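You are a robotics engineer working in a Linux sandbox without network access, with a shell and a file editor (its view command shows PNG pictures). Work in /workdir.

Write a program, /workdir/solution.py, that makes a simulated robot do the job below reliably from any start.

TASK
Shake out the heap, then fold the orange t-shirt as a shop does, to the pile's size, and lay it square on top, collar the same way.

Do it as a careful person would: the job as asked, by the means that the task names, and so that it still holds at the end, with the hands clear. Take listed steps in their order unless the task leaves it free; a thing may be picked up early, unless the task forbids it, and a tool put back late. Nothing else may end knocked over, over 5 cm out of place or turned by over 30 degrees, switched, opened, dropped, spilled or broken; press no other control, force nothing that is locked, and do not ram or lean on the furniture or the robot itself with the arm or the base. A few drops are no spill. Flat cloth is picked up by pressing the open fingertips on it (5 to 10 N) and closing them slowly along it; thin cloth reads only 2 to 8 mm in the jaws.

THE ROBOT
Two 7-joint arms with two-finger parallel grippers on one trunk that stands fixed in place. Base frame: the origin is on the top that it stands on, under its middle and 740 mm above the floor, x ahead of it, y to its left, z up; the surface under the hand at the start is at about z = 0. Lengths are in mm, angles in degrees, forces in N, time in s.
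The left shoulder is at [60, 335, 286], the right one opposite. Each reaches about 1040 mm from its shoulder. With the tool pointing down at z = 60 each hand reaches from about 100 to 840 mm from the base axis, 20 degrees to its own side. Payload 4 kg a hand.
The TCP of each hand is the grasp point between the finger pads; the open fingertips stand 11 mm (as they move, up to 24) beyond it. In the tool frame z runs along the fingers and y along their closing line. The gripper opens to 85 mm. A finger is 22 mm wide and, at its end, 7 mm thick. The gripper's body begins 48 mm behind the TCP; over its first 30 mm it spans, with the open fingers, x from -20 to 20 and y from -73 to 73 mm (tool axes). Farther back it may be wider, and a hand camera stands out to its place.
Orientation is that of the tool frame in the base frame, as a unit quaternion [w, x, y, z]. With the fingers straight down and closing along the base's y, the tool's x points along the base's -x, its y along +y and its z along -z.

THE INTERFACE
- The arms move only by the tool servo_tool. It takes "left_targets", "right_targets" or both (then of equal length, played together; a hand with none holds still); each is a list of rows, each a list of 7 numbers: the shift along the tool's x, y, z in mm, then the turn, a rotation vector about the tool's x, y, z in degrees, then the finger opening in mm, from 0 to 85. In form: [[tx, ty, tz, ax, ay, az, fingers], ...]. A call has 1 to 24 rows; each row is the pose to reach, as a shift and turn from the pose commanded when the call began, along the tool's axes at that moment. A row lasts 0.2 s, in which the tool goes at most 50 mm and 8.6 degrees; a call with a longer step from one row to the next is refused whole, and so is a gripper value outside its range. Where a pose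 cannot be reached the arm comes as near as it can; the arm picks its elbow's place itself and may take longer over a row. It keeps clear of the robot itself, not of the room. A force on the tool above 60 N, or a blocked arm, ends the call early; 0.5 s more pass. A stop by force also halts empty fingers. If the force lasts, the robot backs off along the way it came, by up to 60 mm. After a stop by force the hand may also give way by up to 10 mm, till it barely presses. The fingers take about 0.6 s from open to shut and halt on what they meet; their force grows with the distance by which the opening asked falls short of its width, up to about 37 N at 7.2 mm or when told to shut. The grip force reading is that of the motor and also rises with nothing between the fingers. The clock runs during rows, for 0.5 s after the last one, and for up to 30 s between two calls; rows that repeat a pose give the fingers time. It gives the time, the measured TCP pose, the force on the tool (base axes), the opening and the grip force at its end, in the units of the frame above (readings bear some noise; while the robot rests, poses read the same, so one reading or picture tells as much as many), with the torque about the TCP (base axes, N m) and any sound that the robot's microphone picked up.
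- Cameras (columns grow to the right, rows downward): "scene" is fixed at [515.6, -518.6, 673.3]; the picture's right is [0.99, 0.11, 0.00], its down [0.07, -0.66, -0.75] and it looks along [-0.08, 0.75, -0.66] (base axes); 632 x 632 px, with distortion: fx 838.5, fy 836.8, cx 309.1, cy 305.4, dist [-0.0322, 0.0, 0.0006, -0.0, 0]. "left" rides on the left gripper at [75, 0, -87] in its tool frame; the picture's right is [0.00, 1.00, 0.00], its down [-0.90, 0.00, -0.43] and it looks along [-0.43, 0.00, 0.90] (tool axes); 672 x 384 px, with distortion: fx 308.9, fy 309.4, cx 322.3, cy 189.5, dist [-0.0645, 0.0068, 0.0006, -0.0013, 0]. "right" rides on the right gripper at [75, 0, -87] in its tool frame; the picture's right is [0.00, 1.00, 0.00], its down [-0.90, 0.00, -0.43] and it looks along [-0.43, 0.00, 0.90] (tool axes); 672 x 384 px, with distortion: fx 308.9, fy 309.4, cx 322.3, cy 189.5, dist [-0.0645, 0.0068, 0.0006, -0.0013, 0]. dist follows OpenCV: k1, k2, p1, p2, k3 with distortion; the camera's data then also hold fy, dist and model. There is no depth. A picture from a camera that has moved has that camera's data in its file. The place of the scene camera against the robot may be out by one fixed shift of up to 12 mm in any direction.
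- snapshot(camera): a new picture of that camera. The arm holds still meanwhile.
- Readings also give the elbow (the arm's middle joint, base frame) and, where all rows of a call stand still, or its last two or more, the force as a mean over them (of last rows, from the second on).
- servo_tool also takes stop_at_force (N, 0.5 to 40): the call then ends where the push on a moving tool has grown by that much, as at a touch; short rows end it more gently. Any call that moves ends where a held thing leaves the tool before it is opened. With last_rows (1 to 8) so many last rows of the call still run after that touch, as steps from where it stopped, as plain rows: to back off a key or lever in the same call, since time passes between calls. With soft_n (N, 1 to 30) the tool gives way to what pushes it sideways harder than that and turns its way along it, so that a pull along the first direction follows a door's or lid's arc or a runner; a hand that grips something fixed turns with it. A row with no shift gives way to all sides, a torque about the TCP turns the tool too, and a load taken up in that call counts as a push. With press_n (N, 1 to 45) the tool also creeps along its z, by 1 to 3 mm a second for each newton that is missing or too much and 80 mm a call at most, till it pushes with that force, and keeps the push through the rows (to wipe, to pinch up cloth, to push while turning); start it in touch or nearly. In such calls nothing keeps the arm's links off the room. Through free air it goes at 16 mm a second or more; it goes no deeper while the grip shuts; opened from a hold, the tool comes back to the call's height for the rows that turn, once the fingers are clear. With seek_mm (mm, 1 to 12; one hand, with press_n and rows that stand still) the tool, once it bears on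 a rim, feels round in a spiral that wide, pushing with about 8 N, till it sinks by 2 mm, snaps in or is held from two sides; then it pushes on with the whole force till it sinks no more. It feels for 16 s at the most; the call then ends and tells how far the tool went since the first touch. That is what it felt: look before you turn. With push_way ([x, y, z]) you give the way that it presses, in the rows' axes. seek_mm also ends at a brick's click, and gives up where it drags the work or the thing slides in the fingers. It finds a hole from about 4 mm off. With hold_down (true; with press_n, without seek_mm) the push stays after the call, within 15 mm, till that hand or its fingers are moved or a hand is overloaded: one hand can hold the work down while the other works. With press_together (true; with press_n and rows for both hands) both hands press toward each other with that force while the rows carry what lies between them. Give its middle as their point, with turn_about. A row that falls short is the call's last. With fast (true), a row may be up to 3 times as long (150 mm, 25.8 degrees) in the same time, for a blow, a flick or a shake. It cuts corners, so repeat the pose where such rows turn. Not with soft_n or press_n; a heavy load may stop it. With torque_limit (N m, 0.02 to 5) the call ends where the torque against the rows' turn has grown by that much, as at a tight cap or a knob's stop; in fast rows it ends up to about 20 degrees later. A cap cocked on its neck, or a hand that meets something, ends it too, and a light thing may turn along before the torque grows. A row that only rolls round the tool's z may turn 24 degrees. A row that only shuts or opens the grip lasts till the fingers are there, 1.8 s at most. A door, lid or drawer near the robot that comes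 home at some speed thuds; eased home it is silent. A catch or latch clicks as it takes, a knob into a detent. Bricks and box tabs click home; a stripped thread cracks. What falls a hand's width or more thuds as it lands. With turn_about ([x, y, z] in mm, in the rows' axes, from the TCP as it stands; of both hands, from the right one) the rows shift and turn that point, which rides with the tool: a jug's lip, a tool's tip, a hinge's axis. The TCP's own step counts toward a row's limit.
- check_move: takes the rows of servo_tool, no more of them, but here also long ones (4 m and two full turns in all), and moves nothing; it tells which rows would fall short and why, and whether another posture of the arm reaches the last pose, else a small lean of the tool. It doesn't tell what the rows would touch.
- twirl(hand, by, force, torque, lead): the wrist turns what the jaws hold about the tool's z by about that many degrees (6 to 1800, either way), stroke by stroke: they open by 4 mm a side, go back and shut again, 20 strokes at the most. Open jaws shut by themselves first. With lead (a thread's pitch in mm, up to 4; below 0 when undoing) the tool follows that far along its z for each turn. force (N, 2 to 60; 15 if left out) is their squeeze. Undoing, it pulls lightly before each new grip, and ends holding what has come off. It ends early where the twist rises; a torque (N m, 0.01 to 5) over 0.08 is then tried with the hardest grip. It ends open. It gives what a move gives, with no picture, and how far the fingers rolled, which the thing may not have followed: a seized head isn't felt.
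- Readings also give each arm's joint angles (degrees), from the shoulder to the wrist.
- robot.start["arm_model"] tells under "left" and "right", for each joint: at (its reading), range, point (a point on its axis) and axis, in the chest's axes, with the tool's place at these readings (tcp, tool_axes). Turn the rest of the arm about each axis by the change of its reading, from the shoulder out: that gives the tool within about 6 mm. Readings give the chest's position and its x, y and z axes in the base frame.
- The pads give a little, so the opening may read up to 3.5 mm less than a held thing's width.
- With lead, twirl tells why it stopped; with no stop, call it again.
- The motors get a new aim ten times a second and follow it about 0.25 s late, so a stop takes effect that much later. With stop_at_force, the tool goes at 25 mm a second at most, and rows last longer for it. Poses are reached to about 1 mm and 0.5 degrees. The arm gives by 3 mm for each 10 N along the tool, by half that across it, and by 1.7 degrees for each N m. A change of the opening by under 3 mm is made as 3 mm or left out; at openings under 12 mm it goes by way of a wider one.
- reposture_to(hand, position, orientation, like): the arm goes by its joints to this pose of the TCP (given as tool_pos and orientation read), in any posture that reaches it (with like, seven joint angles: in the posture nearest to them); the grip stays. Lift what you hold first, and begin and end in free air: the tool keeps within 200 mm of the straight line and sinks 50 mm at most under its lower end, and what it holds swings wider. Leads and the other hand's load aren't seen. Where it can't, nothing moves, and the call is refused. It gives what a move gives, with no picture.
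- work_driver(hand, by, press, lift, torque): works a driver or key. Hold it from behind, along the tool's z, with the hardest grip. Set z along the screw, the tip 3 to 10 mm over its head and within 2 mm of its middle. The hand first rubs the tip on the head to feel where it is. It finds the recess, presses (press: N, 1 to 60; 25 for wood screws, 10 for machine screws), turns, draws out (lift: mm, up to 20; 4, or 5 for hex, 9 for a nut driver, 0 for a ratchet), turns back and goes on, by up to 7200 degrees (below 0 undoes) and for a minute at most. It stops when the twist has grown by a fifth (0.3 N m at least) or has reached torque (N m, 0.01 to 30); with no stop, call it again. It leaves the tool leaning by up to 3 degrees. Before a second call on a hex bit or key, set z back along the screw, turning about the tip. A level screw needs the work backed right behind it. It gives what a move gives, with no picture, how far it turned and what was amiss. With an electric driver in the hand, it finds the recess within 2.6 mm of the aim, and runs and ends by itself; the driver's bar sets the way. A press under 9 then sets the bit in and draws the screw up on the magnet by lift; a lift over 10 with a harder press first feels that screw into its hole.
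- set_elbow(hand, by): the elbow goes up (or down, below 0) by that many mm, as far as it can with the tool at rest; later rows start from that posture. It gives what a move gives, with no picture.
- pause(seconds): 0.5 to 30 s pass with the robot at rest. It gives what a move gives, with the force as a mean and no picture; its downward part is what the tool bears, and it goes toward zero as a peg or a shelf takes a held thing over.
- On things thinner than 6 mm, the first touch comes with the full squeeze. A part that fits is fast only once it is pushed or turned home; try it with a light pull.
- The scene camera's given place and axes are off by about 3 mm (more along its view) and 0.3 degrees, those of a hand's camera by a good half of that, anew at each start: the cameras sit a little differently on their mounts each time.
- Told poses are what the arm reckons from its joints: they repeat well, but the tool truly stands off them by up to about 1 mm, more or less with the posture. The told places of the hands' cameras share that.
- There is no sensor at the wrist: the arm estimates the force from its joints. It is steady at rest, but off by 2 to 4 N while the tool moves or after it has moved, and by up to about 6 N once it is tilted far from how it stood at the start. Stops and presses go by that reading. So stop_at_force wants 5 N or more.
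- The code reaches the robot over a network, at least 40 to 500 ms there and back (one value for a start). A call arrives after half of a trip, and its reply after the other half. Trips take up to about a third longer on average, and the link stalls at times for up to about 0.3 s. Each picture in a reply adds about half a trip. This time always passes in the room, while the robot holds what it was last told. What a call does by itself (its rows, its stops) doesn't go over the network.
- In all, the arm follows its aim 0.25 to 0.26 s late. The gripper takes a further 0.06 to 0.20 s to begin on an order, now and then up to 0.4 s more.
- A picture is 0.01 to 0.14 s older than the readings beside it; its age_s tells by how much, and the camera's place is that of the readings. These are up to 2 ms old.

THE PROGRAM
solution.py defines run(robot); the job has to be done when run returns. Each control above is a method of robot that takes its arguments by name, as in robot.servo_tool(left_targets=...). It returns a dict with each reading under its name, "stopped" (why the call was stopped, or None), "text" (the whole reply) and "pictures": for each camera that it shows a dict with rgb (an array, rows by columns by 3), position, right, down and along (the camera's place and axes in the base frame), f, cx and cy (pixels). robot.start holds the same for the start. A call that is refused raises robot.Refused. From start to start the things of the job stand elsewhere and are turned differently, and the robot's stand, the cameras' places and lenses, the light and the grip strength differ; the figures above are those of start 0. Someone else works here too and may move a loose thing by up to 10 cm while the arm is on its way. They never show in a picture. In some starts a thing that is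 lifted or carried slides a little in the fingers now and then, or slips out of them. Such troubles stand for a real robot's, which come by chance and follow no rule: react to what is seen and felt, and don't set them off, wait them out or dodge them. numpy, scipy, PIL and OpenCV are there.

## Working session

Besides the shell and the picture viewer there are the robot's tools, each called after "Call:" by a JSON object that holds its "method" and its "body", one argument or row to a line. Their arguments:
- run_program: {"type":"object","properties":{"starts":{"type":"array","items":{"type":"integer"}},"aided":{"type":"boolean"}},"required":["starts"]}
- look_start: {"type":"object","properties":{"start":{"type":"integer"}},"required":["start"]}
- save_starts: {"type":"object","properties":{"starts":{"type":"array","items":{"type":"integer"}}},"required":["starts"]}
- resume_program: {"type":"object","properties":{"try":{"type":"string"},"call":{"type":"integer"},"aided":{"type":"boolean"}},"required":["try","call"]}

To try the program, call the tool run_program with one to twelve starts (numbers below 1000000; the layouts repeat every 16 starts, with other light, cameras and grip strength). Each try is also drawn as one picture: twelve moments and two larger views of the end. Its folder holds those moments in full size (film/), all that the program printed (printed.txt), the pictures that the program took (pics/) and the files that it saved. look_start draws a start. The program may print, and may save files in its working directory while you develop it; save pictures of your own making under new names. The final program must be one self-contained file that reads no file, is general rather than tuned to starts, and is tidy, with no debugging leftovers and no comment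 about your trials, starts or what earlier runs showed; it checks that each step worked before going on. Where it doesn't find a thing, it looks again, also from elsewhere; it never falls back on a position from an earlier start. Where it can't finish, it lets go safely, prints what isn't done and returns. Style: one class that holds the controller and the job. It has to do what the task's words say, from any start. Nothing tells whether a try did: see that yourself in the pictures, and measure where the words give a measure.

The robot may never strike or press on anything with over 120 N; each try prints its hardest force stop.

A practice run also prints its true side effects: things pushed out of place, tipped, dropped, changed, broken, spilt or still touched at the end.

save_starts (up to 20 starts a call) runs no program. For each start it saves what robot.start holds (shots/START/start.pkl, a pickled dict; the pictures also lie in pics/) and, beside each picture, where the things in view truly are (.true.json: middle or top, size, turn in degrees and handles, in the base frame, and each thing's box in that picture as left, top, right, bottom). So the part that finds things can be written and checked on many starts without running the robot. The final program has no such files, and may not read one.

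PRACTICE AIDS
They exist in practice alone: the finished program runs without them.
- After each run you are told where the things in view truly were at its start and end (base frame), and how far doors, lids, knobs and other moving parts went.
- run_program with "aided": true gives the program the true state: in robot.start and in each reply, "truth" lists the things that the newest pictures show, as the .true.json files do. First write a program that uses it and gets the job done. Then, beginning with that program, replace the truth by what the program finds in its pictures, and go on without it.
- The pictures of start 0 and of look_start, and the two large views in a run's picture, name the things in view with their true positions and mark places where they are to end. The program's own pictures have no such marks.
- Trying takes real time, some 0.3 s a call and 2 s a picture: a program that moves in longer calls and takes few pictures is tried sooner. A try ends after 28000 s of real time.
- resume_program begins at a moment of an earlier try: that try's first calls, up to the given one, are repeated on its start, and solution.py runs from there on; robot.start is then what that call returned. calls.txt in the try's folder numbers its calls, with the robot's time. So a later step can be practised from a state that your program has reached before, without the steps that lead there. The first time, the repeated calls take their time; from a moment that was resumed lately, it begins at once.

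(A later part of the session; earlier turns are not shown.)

View /tmp/v.png

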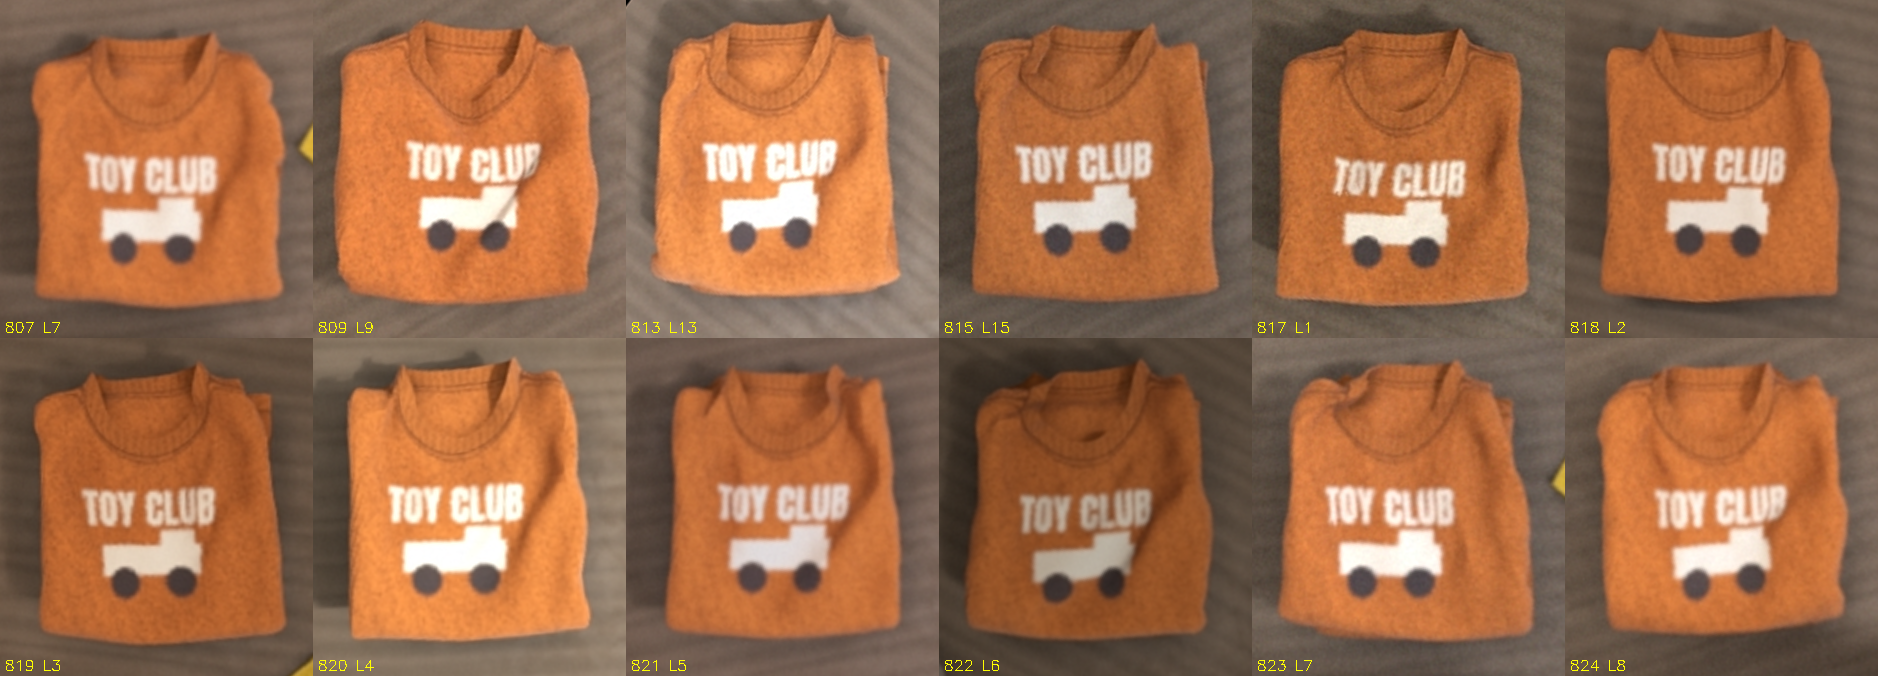

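View /tmp/v1.png

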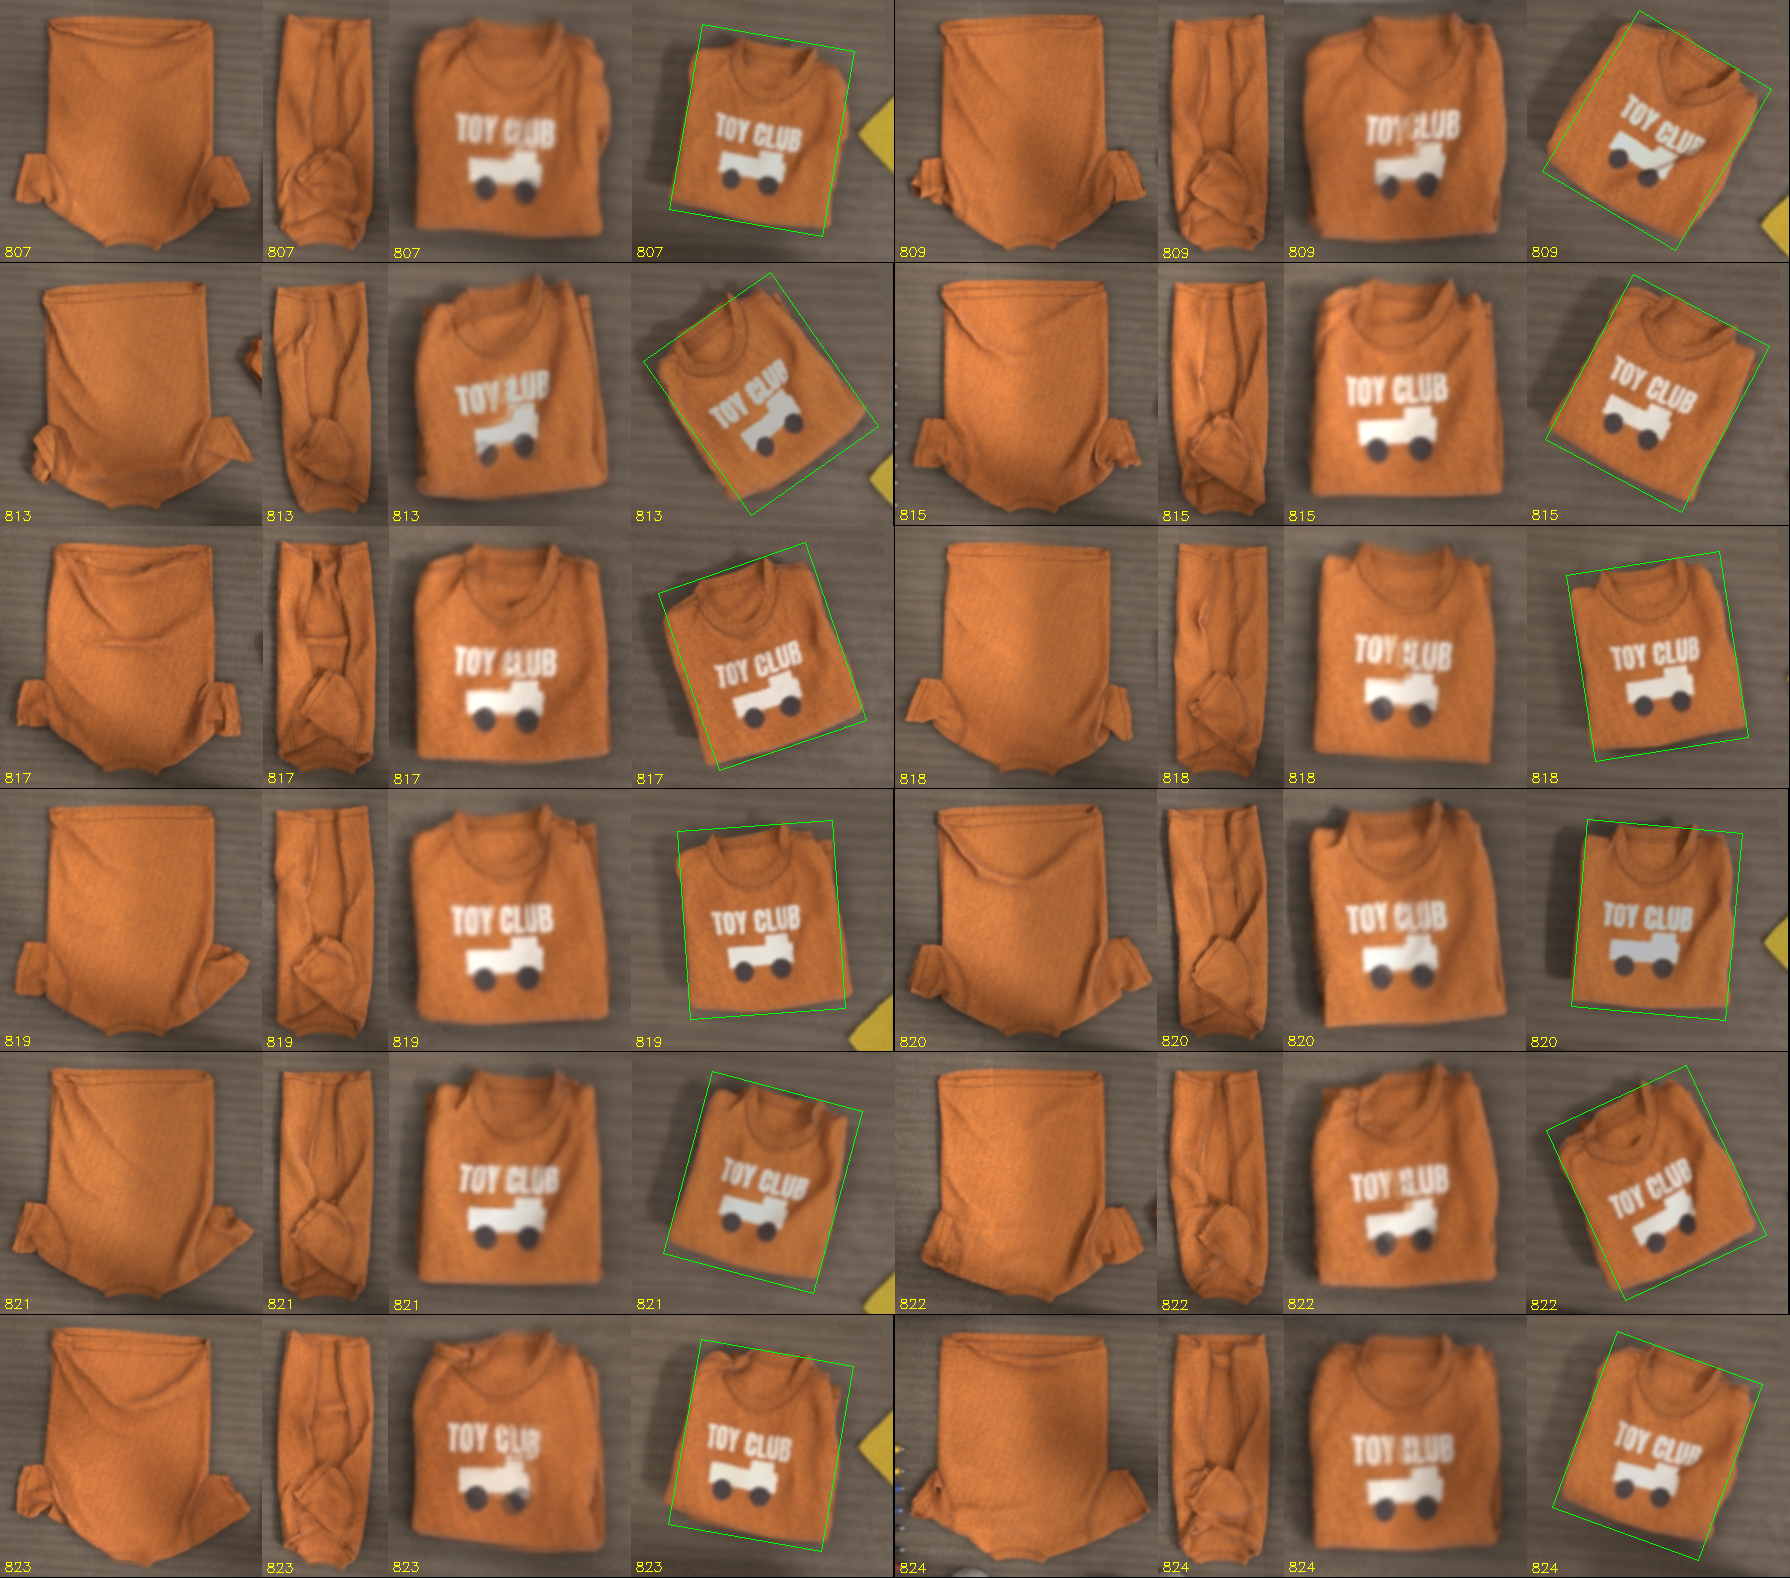

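```bash
cd /workdir/dev; cat seq.py; ls /workdir/runs | grep -E '^04[34]'; d=$(ls -d /workdir/runs/044*809*); ls $d $d/film; ls $d/pics | tail -8; python3 seq.py 044 817,823,824 8 "L[2:]"; cp /tmp/v.png /tmp/v2.png
```

```text
"""seq.py RUN starts [cols] [slice]: top views of every look of a plain run, with what the program makes of it"""
from off import *
import os
def looks(d):
    files=[x for x in sorted(glob.glob(d+"/pics/*.png"),key=lambda x:int(x.split("/")[-1].split("_")[0])) if "/000_" not in x and "scene" not in x]
    out=[];i=0
    while i<len(files):
        n=2 if "left" in files[i] else 1
        out.append(files[i:i+n]); i+=n
    return out
def state(d,fs):
    f=folder(num(d)); p=PILE[num(d)%16]; f.pile=np.array([p[0],p[1],p[2]+90.]); f.pile_size=np.array([227,187.])
    pics=[load(x) for x in fs]
    f.colour,_=f.top_view(pics,6 if len(fs)==2 else 55); f.cam=np.mean([p["position"][:2] for p in pics],axis=0)
    b=f.blobs(f.orange(f.colour)&~f.on_pile(6))
    if b and len(fs)==2: f.shirt=b[0]; f.place=GRID[b[0]].mean(axis=0)
    return f
if __name__=="__main__":
    ims=[]; sel=sys.argv[2].split(",")
    for d in sorted(glob.glob(f"/workdir/runs/{sys.argv[1]}*"),key=lambda d:(d.split("/")[-1][:3],num(d))):
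        if sel!=["all"] and str(num(d)) not in sel: continue
        L=list(enumerate(looks(d)))
        for k,fs in (eval(sys.argv[4]) if len(sys.argv)>4 else L[2:]):
            f=state(d,fs); Zm=float(os.environ.get("Z",1))
            if len(fs)==2:
                hem,half=f.find_hem(); m=f.place; marks=[] if hem is None else [f.to_table(hem,[[0,half],[0,-half]])]
                try: ln=f.body(200)[1]
                except Exception: ln=0
                lab=f"{num(d)}:{k} c{f.cover():.2f} L{ln:.0f}"+("" if hem is None else f" h{hem[2]:.0f}")+(" up" if f.face_up() else "")
                ims.append(show(f.colour,marks,x=(m[0]-270,m[0]+270),y=(m[1]-270,m[1]+270),zoom=Zm,label=lab))
            else:
                m=f.pile[:2]
                ims.append(show(f.colour,[f.to_table(f.pile,np.array([[1,1],[1,-1],[-1,-1],[-1,1]])*[114.5,94.5])],x=(m[0]-170,m[0]+170),y=(m[1]-170,m[1]+170),zoom=Zm*1.58,label=f"{num(d)}:{k}"))
    sheet(ims,int(sys.argv[3]) if len(sys.argv)>3 else 7)
043_start800
043_start801
043_start802
043_start803
043_start804
043_start805
043_start806
043_start808
043_start810
043_start811
043_start812
043_start814
044_start807
044_start809
044_start813
044_start815
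044_start817
044_start818
044_start819
044_start820
044_start821
044_start822
044_start823
044_start824
/workdir/runs/044_start809:
calls.txt
film
film.png
pics
printed.txt
solution.py

/workdir/runs/044_start809/film:
00_0s.png
01_16s.png
02_37s.png
03_52s.png
04_68s.png
05_81s.png
06_100s.png
07_116s.png
08_141s.png
09_160s.png
10_192s.png
11_202s.png
094_right.json
094_right.png
097_left.json
097_left.png
098_right.json
098_right.png
113_right.json
113_right.png
```

```bash
cd /workdir; sed -n 1,430p solution.py
```

```text
"""Shake out a heaped t-shirt, fold it as a shop does and lay it square on its pile.

A pose is [x, y, z of the fingertips, yaw, lean toward +x, lean toward +y, opening];
the two hands' poses go together as an array of two rows, left then right.
A frame is [x, y, heading] on the table; in it, s runs along the heading and t to its left.
"""
from contextlib import suppress

import cv2
import numpy as np
from scipy import ndimage
from scipy.spatial.transform import Rotation

HANDS = ("left", "right")
SIDE = np.array([1, -1])
BOTH = np.array([True, True])
X, Y, Z, YAW, LEAN_X, LEAN_Y, GAP = range(7)
DOWN = Rotation.from_quat([0, 1, 0, 0])

# The hand as balls (x, y, z from the fingertips, radius): wrist, barrel, knuckles, camera, plug.
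HAND_BALLS = np.array([[0, 0, -333, 64], [0, 0, -170, 48], [0, 46, -90, 25], [0, -46, -90, 25],
                       [72, 0, -130, 38], [-42, 0, -135, 26]], float)
CAMERA_ROOM = 84  # between the grips of hands whose cameras face each other
COLUMN_RADIUS = 47
ELBOW_SWING = (0, -40)
LEANS = np.mgrid[-45:46, -45:46].reshape(2, -1).T.astype(float)

# The table is mapped on a grid of CELL mm.
CELL = 2.0
GRID = np.stack(np.meshgrid(np.arange(0, 900, CELL), np.arange(-800, 900, CELL), indexing="ij"), -1)
SEARCH = np.array([[0, 0], [90, 0], [0, -130], [0, 130], [-90, 0]])

# The shirt lying open, in mm: its body, and the middle of a cuff from the middle of the hem.
WIDTH, LENGTH, SHOULDER_DROP = 310, 435, 52
CUFF_S, CUFF_T = -285, 222

# How often the whole job, the spreading and any other step are tried.
ROUNDS, SPREADS, TRIES = 3, 10, 3


class ShirtFolder:
    def __init__(self, robot):
        self.robot = robot
        self.reading = robot.start
        joints = np.array([robot.start["arm_model"][hand]["point"] for hand in HANDS])
        self.shoulders = joints[:, 0] * [1, 1, 0] + robot.start["chest position"]
        self.upper_arm, self.forearm = np.linalg.norm(np.diff(joints[0, 1::2], axis=0), axis=1)
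        self.walls = np.array([np.inf, np.inf])
        self.pile = self.pile_size = self.lane = self.place = self.colour = self.print_due = None
        self.pile_top = self.stage = self.mishaps = 0
        self.stacked = False
        self.shirt = np.zeros(GRID.shape[:2], bool)
        self.pose = self.measured_pose([min(85, self.reading[hand + "_width"]) for hand in HANDS])

    # ---- Geometry ----

    @staticmethod
    def axes(heading):
        """Rows: the unit vectors along a heading and to its left."""
        c, s = np.cos(np.radians(heading)), np.sin(np.radians(heading))
        return np.array([[c, s], [-s, c]])

    @staticmethod
    def heading(vector):
        return np.degrees(np.arctan2(vector[..., 1], vector[..., 0]))

    @staticmethod
    def wrap(angle, period=360):
        return (angle + period / 2) % period - period / 2

    def to_table(self, frame, points):
        return frame[:2] + np.asarray(points) @ self.axes(frame[2])

    def to_frame(self, frame, points):
        return (points - frame[:2]) @ self.axes(frame[2]).T

    @staticmethod
    def tilt(lean):
        return Rotation.from_rotvec(lean @ [[0, -1, 0], [1, 0, 0]], degrees=True)

    def attitude(self, yaw, lean):
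        return self.tilt(lean) * Rotation.from_euler("z", yaw, degrees=True) * DOWN

    @staticmethod
    def finger_reach(gap):
        """How far the fingertips stand beyond the TCP; they swing forward as they shut."""
        return np.sqrt(57.15 ** 2 - (gap / 2 - 4.9) ** 2) - 32.04

    def tool(self, pose):
        """The TCP and the orientation of one hand's pose."""
        turn = self.attitude(pose[YAW], pose[LEAN_X:GAP])
        return pose[:YAW] - turn.apply([0, 0, self.finger_reach(pose[GAP])]), turn

    def pair(self, frame, s, t, z, yaw, ahead=0, outward=0, gap=0):
        """Poses mirrored about a frame's axis; each value is one number or one for each hand."""
        s, t, z, yaw, ahead, outward, gap, _ = np.broadcast_arrays(s, t, z, yaw, ahead, outward, gap, SIDE)
        lean = np.c_[ahead, SIDE * outward] @ self.axes(frame[2])
        return np.c_[self.to_table(frame, np.c_[s, SIDE * t]), z, frame[2] + SIDE * yaw, lean, gap]

    @staticmethod
    def vary(pose, z=None, rise=0, gap=None, shift=0):
        pose = pose.copy()
        pose[:, :Z] += shift
        pose[:, Z] = (pose[:, Z] if z is None else z) + rise
        if gap is not None:
            pose[:, GAP] = gap
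        return pose

    # ---- Motion ----

    def read(self, name):
        return np.array([self.reading[f"{hand}_{name}"] for hand in HANDS])

    def bearing(self, i, point):
        """The direction of a point from an arm's shoulder, counted toward that arm's side."""
        return SIDE[i] * self.heading(point[:Z] - self.shoulders[i, :Z])

    def measured_pose(self, gaps):
        poses = []
        for i, gap in enumerate(gaps):
            turn = Rotation.from_quat(np.roll(self.read("orientation")[i], -1))
            along = turn.apply([0, 0, 1])
            lean = along[:2] / max(np.hypot(*along[:2]), 1e-9) * np.degrees(np.arccos(min(-along[2], 1)))
            tip = self.read("tool_pos")[i] + along * self.finger_reach(gap)
            yaw = (self.tilt(lean).inv() * turn * DOWN.inv()).as_rotvec(degrees=True)[2]
            wound = SIDE[i] * (180 + self.bearing(i, tip) - self.read("joint angles")[i, 6])
            poses.append([*tip, wound + self.wrap(yaw - wound), *lean, gap])
        return np.array(poses)

    def balls(self, pose):
        return pose[:YAW] + self.tool(pose)[1].apply(HAND_BALLS[:, :3])

    def strain(self, i, poses, leans):
        """For each lean, how far a hand is beyond its arm's reach or too near a wall or column.

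        Nearness to the other hand counts little, as that hand gives way in its turn.
        """
        turns = self.attitude(poses[i, YAW], leans).as_matrix()
        balls = poses[i, :YAW] + np.einsum("nij,bj->nbi", turns, HAND_BALLS[:, :3])
        radii = HAND_BALLS[:, 3]
        wrist = balls[:, 0] - self.shoulders[i]
        reach, level = np.linalg.norm(wrist, axis=1), np.hypot(wrist[:, X], wrist[:, Y])
        crook = (self.forearm ** 2 + reach ** 2 - self.upper_arm ** 2) / (2 * self.forearm * reach)
        slope = np.arctan2(wrist[:, Z], level) - np.arccos(np.clip(crook, -1, 1))
        forearm = np.c_[wrist[:, :Z] * (np.cos(slope) / level)[:, None], np.sin(slope)]
        bend = np.degrees(np.arccos(np.clip(np.sum(forearm * turns[:, :, 2], axis=1), -1, 1)))
        elbow_room = self.shoulders[i] + 1.6 * (wrist - self.forearm * forearm) + 70
        apart = np.linalg.norm(balls[:, 0, :Z] - self.balls(poses[1 - i])[0, :Z], axis=1)
        excess = [0 * reach, 258 - reach, reach - 712, 5 * (bend - 113), (2 * radii[0] + 12 - apart) / 200,
                  (balls[..., :Z] + radii[:, None] + 13 - self.walls).max(axis=(1, 2)),
                  (elbow_room[:, :Z] - self.walls).max(axis=1)]
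        for j, column in enumerate(self.shoulders):
            above = np.maximum(balls[..., Z] - column[Z], 0) * (j == i)
            away = np.hypot(np.linalg.norm(balls[..., :Z] - column[:Z], axis=2), above)
            excess.append((radii + COLUMN_RADIUS + 30 - away).max(axis=1))
        return np.max(excess, axis=0)

    def fit(self, poses, uneven=1):
        """The nearest poses that the arms can take, by leaning the hands about their fingertips.

        A lean that lifts one finger above the other counts uneven times as much; a very wide one, far more.
        """
        poses = poses.copy()
        poses[:, :Z] = np.minimum(poses[:, :Z], self.walls - 36)
        for i, pose in enumerate(poses):
            if self.strain(i, poses, pose[None, LEAN_X:GAP])[0] > 0:
                across, along = self.axes(pose[YAW]) @ (LEANS - pose[LEAN_X:GAP]).T
                cost = np.hypot(across, uneven * along) + 20 * np.maximum(np.abs(across) - 40, 0)
                pose[LEAN_X:GAP] = LEANS[np.argmin(cost + 50 * self.strain(i, poses, LEANS))]
            middle = SIDE[i] * (180 + self.bearing(i, self.balls(pose)[1]))
            pose[YAW] = np.clip(pose[YAW], middle - 145, middle + 145)
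        return poses

    def between(self, a, b, step, turn):
        """Poses after a, up to b, a step and a turn apart; the hands keep their distance as they circle."""
        way = max(np.linalg.norm(self.tool(p)[0] - self.tool(q)[0]) for p, q in zip(a, b))
        angle = np.linalg.norm((b - a)[:, YAW:GAP], axis=1).max()
        path = np.linspace(a, b, 1 + int(np.ceil(max(way / step, angle / turn, 1))))
        arms = path[..., :Z] - path[..., :Z].mean(axis=1, keepdims=True)
        radii = np.linalg.norm(arms, axis=2, keepdims=True)
        path[..., :Z] += arms * np.maximum(radii[[0, -1]].min() / radii - 1, 0)
        return path[1:]

    def move(self, *goals, step=40, fast=False, **options):
        """Take the hands through the goals, step mm a row."""
        most = 3 if fast else 1
        path = [self.pose]
        for goal in goals:
            for poses in self.between(path[-1], self.fit(goal), step, 7 * most):
                path.extend(self.between(path[-1], self.fit(poses), 47 * most, 7.6 * most))
        for first in range(1, len(path), 24):
            self.play(np.array(path[first:first + 24]), fast=fast, **options)

    def play(self, path, **options):
        for i, hand in enumerate(HANDS):
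            origin, start = self.tool(self.pose[i])
            rows = []
            for pose in path[:, i]:
                tcp, turn = self.tool(pose)
                rows.append([*start.inv().apply(tcp - origin),
                             *(start.inv() * turn).as_rotvec(degrees=True), np.clip(pose[GAP], 0, 85)])
            options[hand + "_targets"] = np.array(rows).tolist()
        self.command(self.robot.servo_tool, path[-1], **options)

    def command(self, control, goal, **arguments):
        """Call a control that is to leave the hands at the goal; raise RuntimeError if it falls short."""
        try:
            self.reading = control(**arguments)
        except self.robot.Refused as refusal:
            raise RuntimeError(str(refusal)) from refusal
        trouble = self.reading["stopped"] or next((key for key in self.reading if "out of reach" in key), None)
        self.pose = self.measured_pose(goal[:, GAP]) if trouble else goal
        if trouble:
            raise RuntimeError(trouble)

    def ease_arms(self):
        """Bring each arm back to the posture in which its wrist has room and its elbow keeps clear."""
        for i, swing in enumerate(ELBOW_SWING):
            joints = self.read("joint angles")[i]
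            if abs(joints[2] - swing) > 20 or min(joints[1], joints[5]) < -15:
                tcp, turn = self.tool(self.pose[i])
                bearing = self.bearing(i, tcp)
                like = [0.75 * swing - bearing, abs(joints[1]), swing, joints[3], 0, abs(joints[5]),
                        180 + bearing - SIDE[i] * self.pose[i, YAW]]
                with suppress(RuntimeError):
                    self.command(self.robot.reposture_to, self.pose, hand=HANDS[i], position=tcp.tolist(),
                                 orientation=np.roll(turn.as_quat(), 1).tolist(), like=np.array(like).tolist())

    def hover(self, poses):
        """Take the empty hands up and over to poses high above the table."""
        try:
            self.move(self.vary(self.pose, z=np.maximum(self.pose[:, Z], 170)), poses, poses, step=100, fast=True)
        except RuntimeError:
            for hand in HANDS:
                with suppress(RuntimeError):
                    self.command(self.robot.set_elbow, self.pose, hand=hand, by=150)
            self.ease_arms()
            self.move(poses, poses)
        self.ease_arms()

    # ---- Sight ----

    def snap(self, i):
        return self.robot.snapshot(camera=HANDS[i])["pictures"][HANDS[i]]

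    @staticmethod
    def project(picture, z):
        """The pixel of each grid cell at height z, and whether it shows beside the open fingers."""
        rays = np.dstack([GRID, np.full(GRID.shape[:2], z)]) - picture["position"]
        depth = np.maximum(rays @ picture["along"], 1)
        x, y = rays @ picture["right"] / depth, rays @ picture["down"] / depth
        k1, k2, p1, p2, k3 = picture["dist"]
        r2 = np.minimum(x * x + y * y, 3)
        scale = 1 + r2 * (k1 + r2 * (k2 + r2 * k3))
        u = picture["f"] * (x * scale + 2 * p1 * x * y + p2 * (r2 + 2 * x * x)) + picture["cx"]
        v = picture["fy"] * (y * scale + p1 * (r2 + 2 * y * y) + 2 * p2 * x * y) + picture["cy"]
        rows, columns = picture["rgb"].shape[:2]
        inside = (r2 < 3) & (u > 1) & (u < columns - 2) & (v > 1) & (v < rows - 14)
        return u.astype(np.float32), v.astype(np.float32), inside & ((y < 0.125) | (np.abs(x) < 0.32))

    def top_view(self, pictures, z):
        """Log colours on the grid relative to the bare table's, each cell from the nearest camera."""
        total, weights = 0, 0
        for picture in pictures:
            u, v, seen = self.project(picture, z)
            rgb = cv2.GaussianBlur(picture["rgb"].astype(np.float32), (0, 0), 0.7)
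            colour = np.log(cv2.remap(rgb, u, v, cv2.INTER_LINEAR) + 4)
            camera = picture["position"][:Z]
            near = np.all(GRID < np.minimum(self.walls, camera + 200), axis=2)
            table = seen & near & (colour[..., 0] - colour[..., 2] < 0.7)
            weight = seen * np.exp(-np.linalg.norm(GRID - camera, axis=2) / 30)
            total = total + weight[..., None] * (colour - np.median(colour[table], axis=0))
            weights = weights + weight
        return (total / np.maximum(weights, 1e-30)[..., None]).astype(np.float32), weights > 0

    @staticmethod
    def orange(colour):
        """Where orange cloth lies, its print included."""
        red, green = colour[..., 0] - colour[..., 1], colour[..., 1] - colour[..., 2]
        mask = (red > 0.2) & (green > 0.17) & (red + green > 0.52) & (green < 3.5 * red)
        return ndimage.binary_opening(ndimage.binary_fill_holes(mask), iterations=2)

    @staticmethod
    def ink(colour, cloth):
        """The white and the dark parts of the print on a piece of cloth, also where it touches the edge."""
        sealed = ndimage.binary_fill_holes(ndimage.binary_dilation(cloth, iterations=18))
        grey = ndimage.binary_erosion(sealed, iterations=20) & (colour[..., 0] - colour[..., 2] < 0.3)
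        white = grey & (colour[..., 2] > 0.4)
        return white, grey & (colour[..., 0] < 0) & ndimage.binary_dilation(white, iterations=22)

    @staticmethod
    def blobs(mask, least=12000):
        """The separate pieces of a mask that cover at least so many square mm, largest first."""
        labels, _ = ndimage.label(mask)
        areas = np.bincount(labels.ravel())[1:] * CELL ** 2
        return [labels == k + 1 for k in np.argsort(-areas) if areas[k] >= least]

    def find_walls(self, colour, seen):
        """Where the table ends ahead and on the left: the strongest straight change of colour."""
        walls = []
        bare = np.where((seen & ~self.orange(colour))[..., None], colour, np.nan)
        for axis, view in ((X, bare), (Y, bare.swapaxes(0, 1))):
            places = np.unique(GRID[..., axis])[4:-4]
            if walls:
                view = view[:, :int(walls[0] / CELL)]
            change = view[8:] - view[:-8]
            lines = (places > 400) & (np.isfinite(change[..., 0]).sum(axis=1) * CELL > 200)
            change = np.nanmedian(change[lines], axis=1)
            strength = np.abs(change[:, 1]) + 3 * np.abs(change[:, 0] - change[:, 1])
            walls.append(places[lines][np.argmax(strength)] - 2 * CELL)
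        return np.array(walls)

    @staticmethod
    def clutter(colour, seen):
        """Where anything stands out from the table around it."""
        levels = np.clip(colour * 80 + 128, 0, 255).astype(np.uint8)
        change = (levels - cv2.medianBlur(levels, 25).astype(float)) / 80
        stands_out = (np.abs(change).max(axis=2) > 0.3) | (np.ptp(colour, axis=2) > 0.5)
        return ndimage.binary_opening(stands_out & ndimage.binary_erosion(seen, iterations=6))

    # ---- Finding things ----

    def look(self, place):
        """Pictures of both hand cameras from high above a place."""
        self.hover(self.pair(np.array([*place, 0]), 0, 150, 450, 90, outward=-10, gap=85))
        return [self.snap(0), self.snap(1)]

    def look_at_pile(self, place):
        """A picture of the right hand's camera from straight above the pile."""
        s = [max(0, 380 - place[X]), 0]
        self.hover(self.pair(np.array([*place, 0]), s, [400, 45], 420, 90, ahead=[0, -10], outward=-13, gap=85))
        return self.snap(1)

    @staticmethod
    def sample(values, points):
        cells = np.round((points - GRID[0, 0]) / CELL).astype(int)
        cells = np.clip(cells, 0, np.array(values.shape[:2]) - 1)
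        return values[cells[..., 0], cells[..., 1]]

    def on_pile(self, margin):
        return np.all(np.abs(self.to_frame(self.pile, GRID)) < self.pile_size / 2 + margin, axis=2)

    def print_frame(self, colour, cloth):
        """The middle of the print on a piece of cloth and its heading toward the collar, if it shows."""
        white, dark = self.ink(colour, cloth)
        if white.sum() * CELL ** 2 < 1500 or not dark.any():
            return None
        middle = GRID[white].mean(axis=0)
        return np.array([*middle, self.heading(middle - GRID[dark].mean(axis=0))])

    def printed(self, picture, z):
        """The piece of cloth, apart from where the shirt last lay, that shows the most print; and the print."""
        colour, _ = self.top_view([picture], z)
        pieces = [cloth for cloth in self.blobs(self.orange(colour)) if not np.any(cloth & self.shirt)]
        if not pieces:
            return None, None
        cloth = max(pieces, key=lambda piece: self.ink(colour, piece)[0].sum())
        return cloth, self.print_frame(colour, cloth)

    def survey(self):
        """Find the walls, the pile, the heap and a free lane in which to lay the shirt out."""
        between_hands = np.array([350, self.pose[:, Y].mean()])
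        self.ease_arms()
        for offset in SEARCH:
            pictures = self.look(between_hands + offset)
            colour, seen = self.top_view(pictures, 0)
            self.walls = self.find_walls(colour, seen)
            pile, mark = self.printed(pictures[1], 0)
            if mark is None:
                continue
            heaps = [cloth for cloth in self.blobs(self.orange(colour)) if not np.any(cloth & pile)]
            if heaps:
                self.find_pile(mark[:2], pictures[1])
                self.place = GRID[heaps[0]].mean(axis=0)
                cloths = ndimage.binary_dilation(heaps[0] | pile, iterations=15)
                self.choose_lane(self.clutter(colour, seen) & ~cloths | self.on_pile(0))
                return
        raise RuntimeError("the heap and the pile were not both found")

    def print_height(self, pictures):
        """The height of a print above the table, from its parallax in two pictures."""
        marks = [self.printed(picture, 0)[1][:2] for picture in pictures]
        slants = [(p["position"][:Z] - mark) / p["position"][Z] for p, mark in zip(pictures, marks)]
        parallax = slants[0] - slants[1]
        return (marks[1] - marks[0]) @ parallax / (parallax @ parallax)

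    def find_pile(self, place, from_afar=None):
        """The pile's frame, heading toward the collar, and size; given a picture from afar, also its height."""
        for offset in SEARCH:
            above = self.look_at_pile(place + offset)
            if from_afar and self.printed(above, 0)[1] is not None:
                self.pile_top = self.print_height([from_afar, above]) + 4
            cloth, mark = self.printed(above, 0.7 * self.pile_top)
            if mark is not None:
                centre, _, angle = cv2.minAreaRect(GRID[cloth].astype(np.float32))
                self.pile = np.array([*centre, mark[2] + self.wrap(angle - mark[2], 90)])
                self.pile_size = np.ptp(self.to_frame(self.pile, GRID[cloth]), axis=0) + CELL
                return
        raise RuntimeError("the pile was not found")

    def choose_lane(self, taken):
        """Where the hem is to lie so that the open shirt keeps clear of the wall, the columns and all else."""
        x = min(np.clip(self.walls[X] - 66, 555, 630), self.walls[X] - 40)
        taken = taken & (GRID[..., X] > self.shoulders[0, X] + 80) & (GRID[..., X] < x)
        room = (ndimage.distance_transform_edt(~taken) - ndimage.distance_transform_edt(taken)) * CELL
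        s = np.arange(-LENGTH + 60, 0, 10.0)
        half = np.where(np.abs(s - CUFF_S) < 60, CUFF_T + 10, WIDTH / 2 + 15)
        shape = np.concatenate([np.c_[s, half * share] for share in np.linspace(-1, 1, 41)])
        ys = self.place[Y] + np.arange(-200, 200, 4)
        clearance = np.array([self.sample(room, shape + [x, y]).min() for y in ys])
        y = ys[np.argmax(np.minimum(clearance, 30) - 0.05 * np.abs(ys))]
        self.lane = np.array([min(x, max(590, 560 + 0.4 * abs(y))), y, 0])

    def find_shirt(self):
        """Map the shirt from above its middle, or as near to that as keeps the elbows ahead of the shoulders."""
        for offset in (SEARCH[0], *SEARCH):
            above = self.place + offset
            self.colour, _ = self.top_view(self.look([max(above[X], 420), above[Y]]), 6)
            found = self.blobs(self.orange(self.colour) & ~self.on_pile(6))
            if found:
                self.shirt, self.place, self.stacked = found[0], GRID[found[0]].mean(axis=0), False
                if np.linalg.norm(self.place - above) < 70 + np.linalg.norm(offset):
                    return
        raise RuntimeError("the shirt was not found")

    # ---- The shirt's shape ----

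    def tip(self, way):
        """A grip just inside the outermost point of the shirt along a way, clear of the pile and the columns."""
        points = GRID[self.shirt & ~self.on_pile(25)]
```

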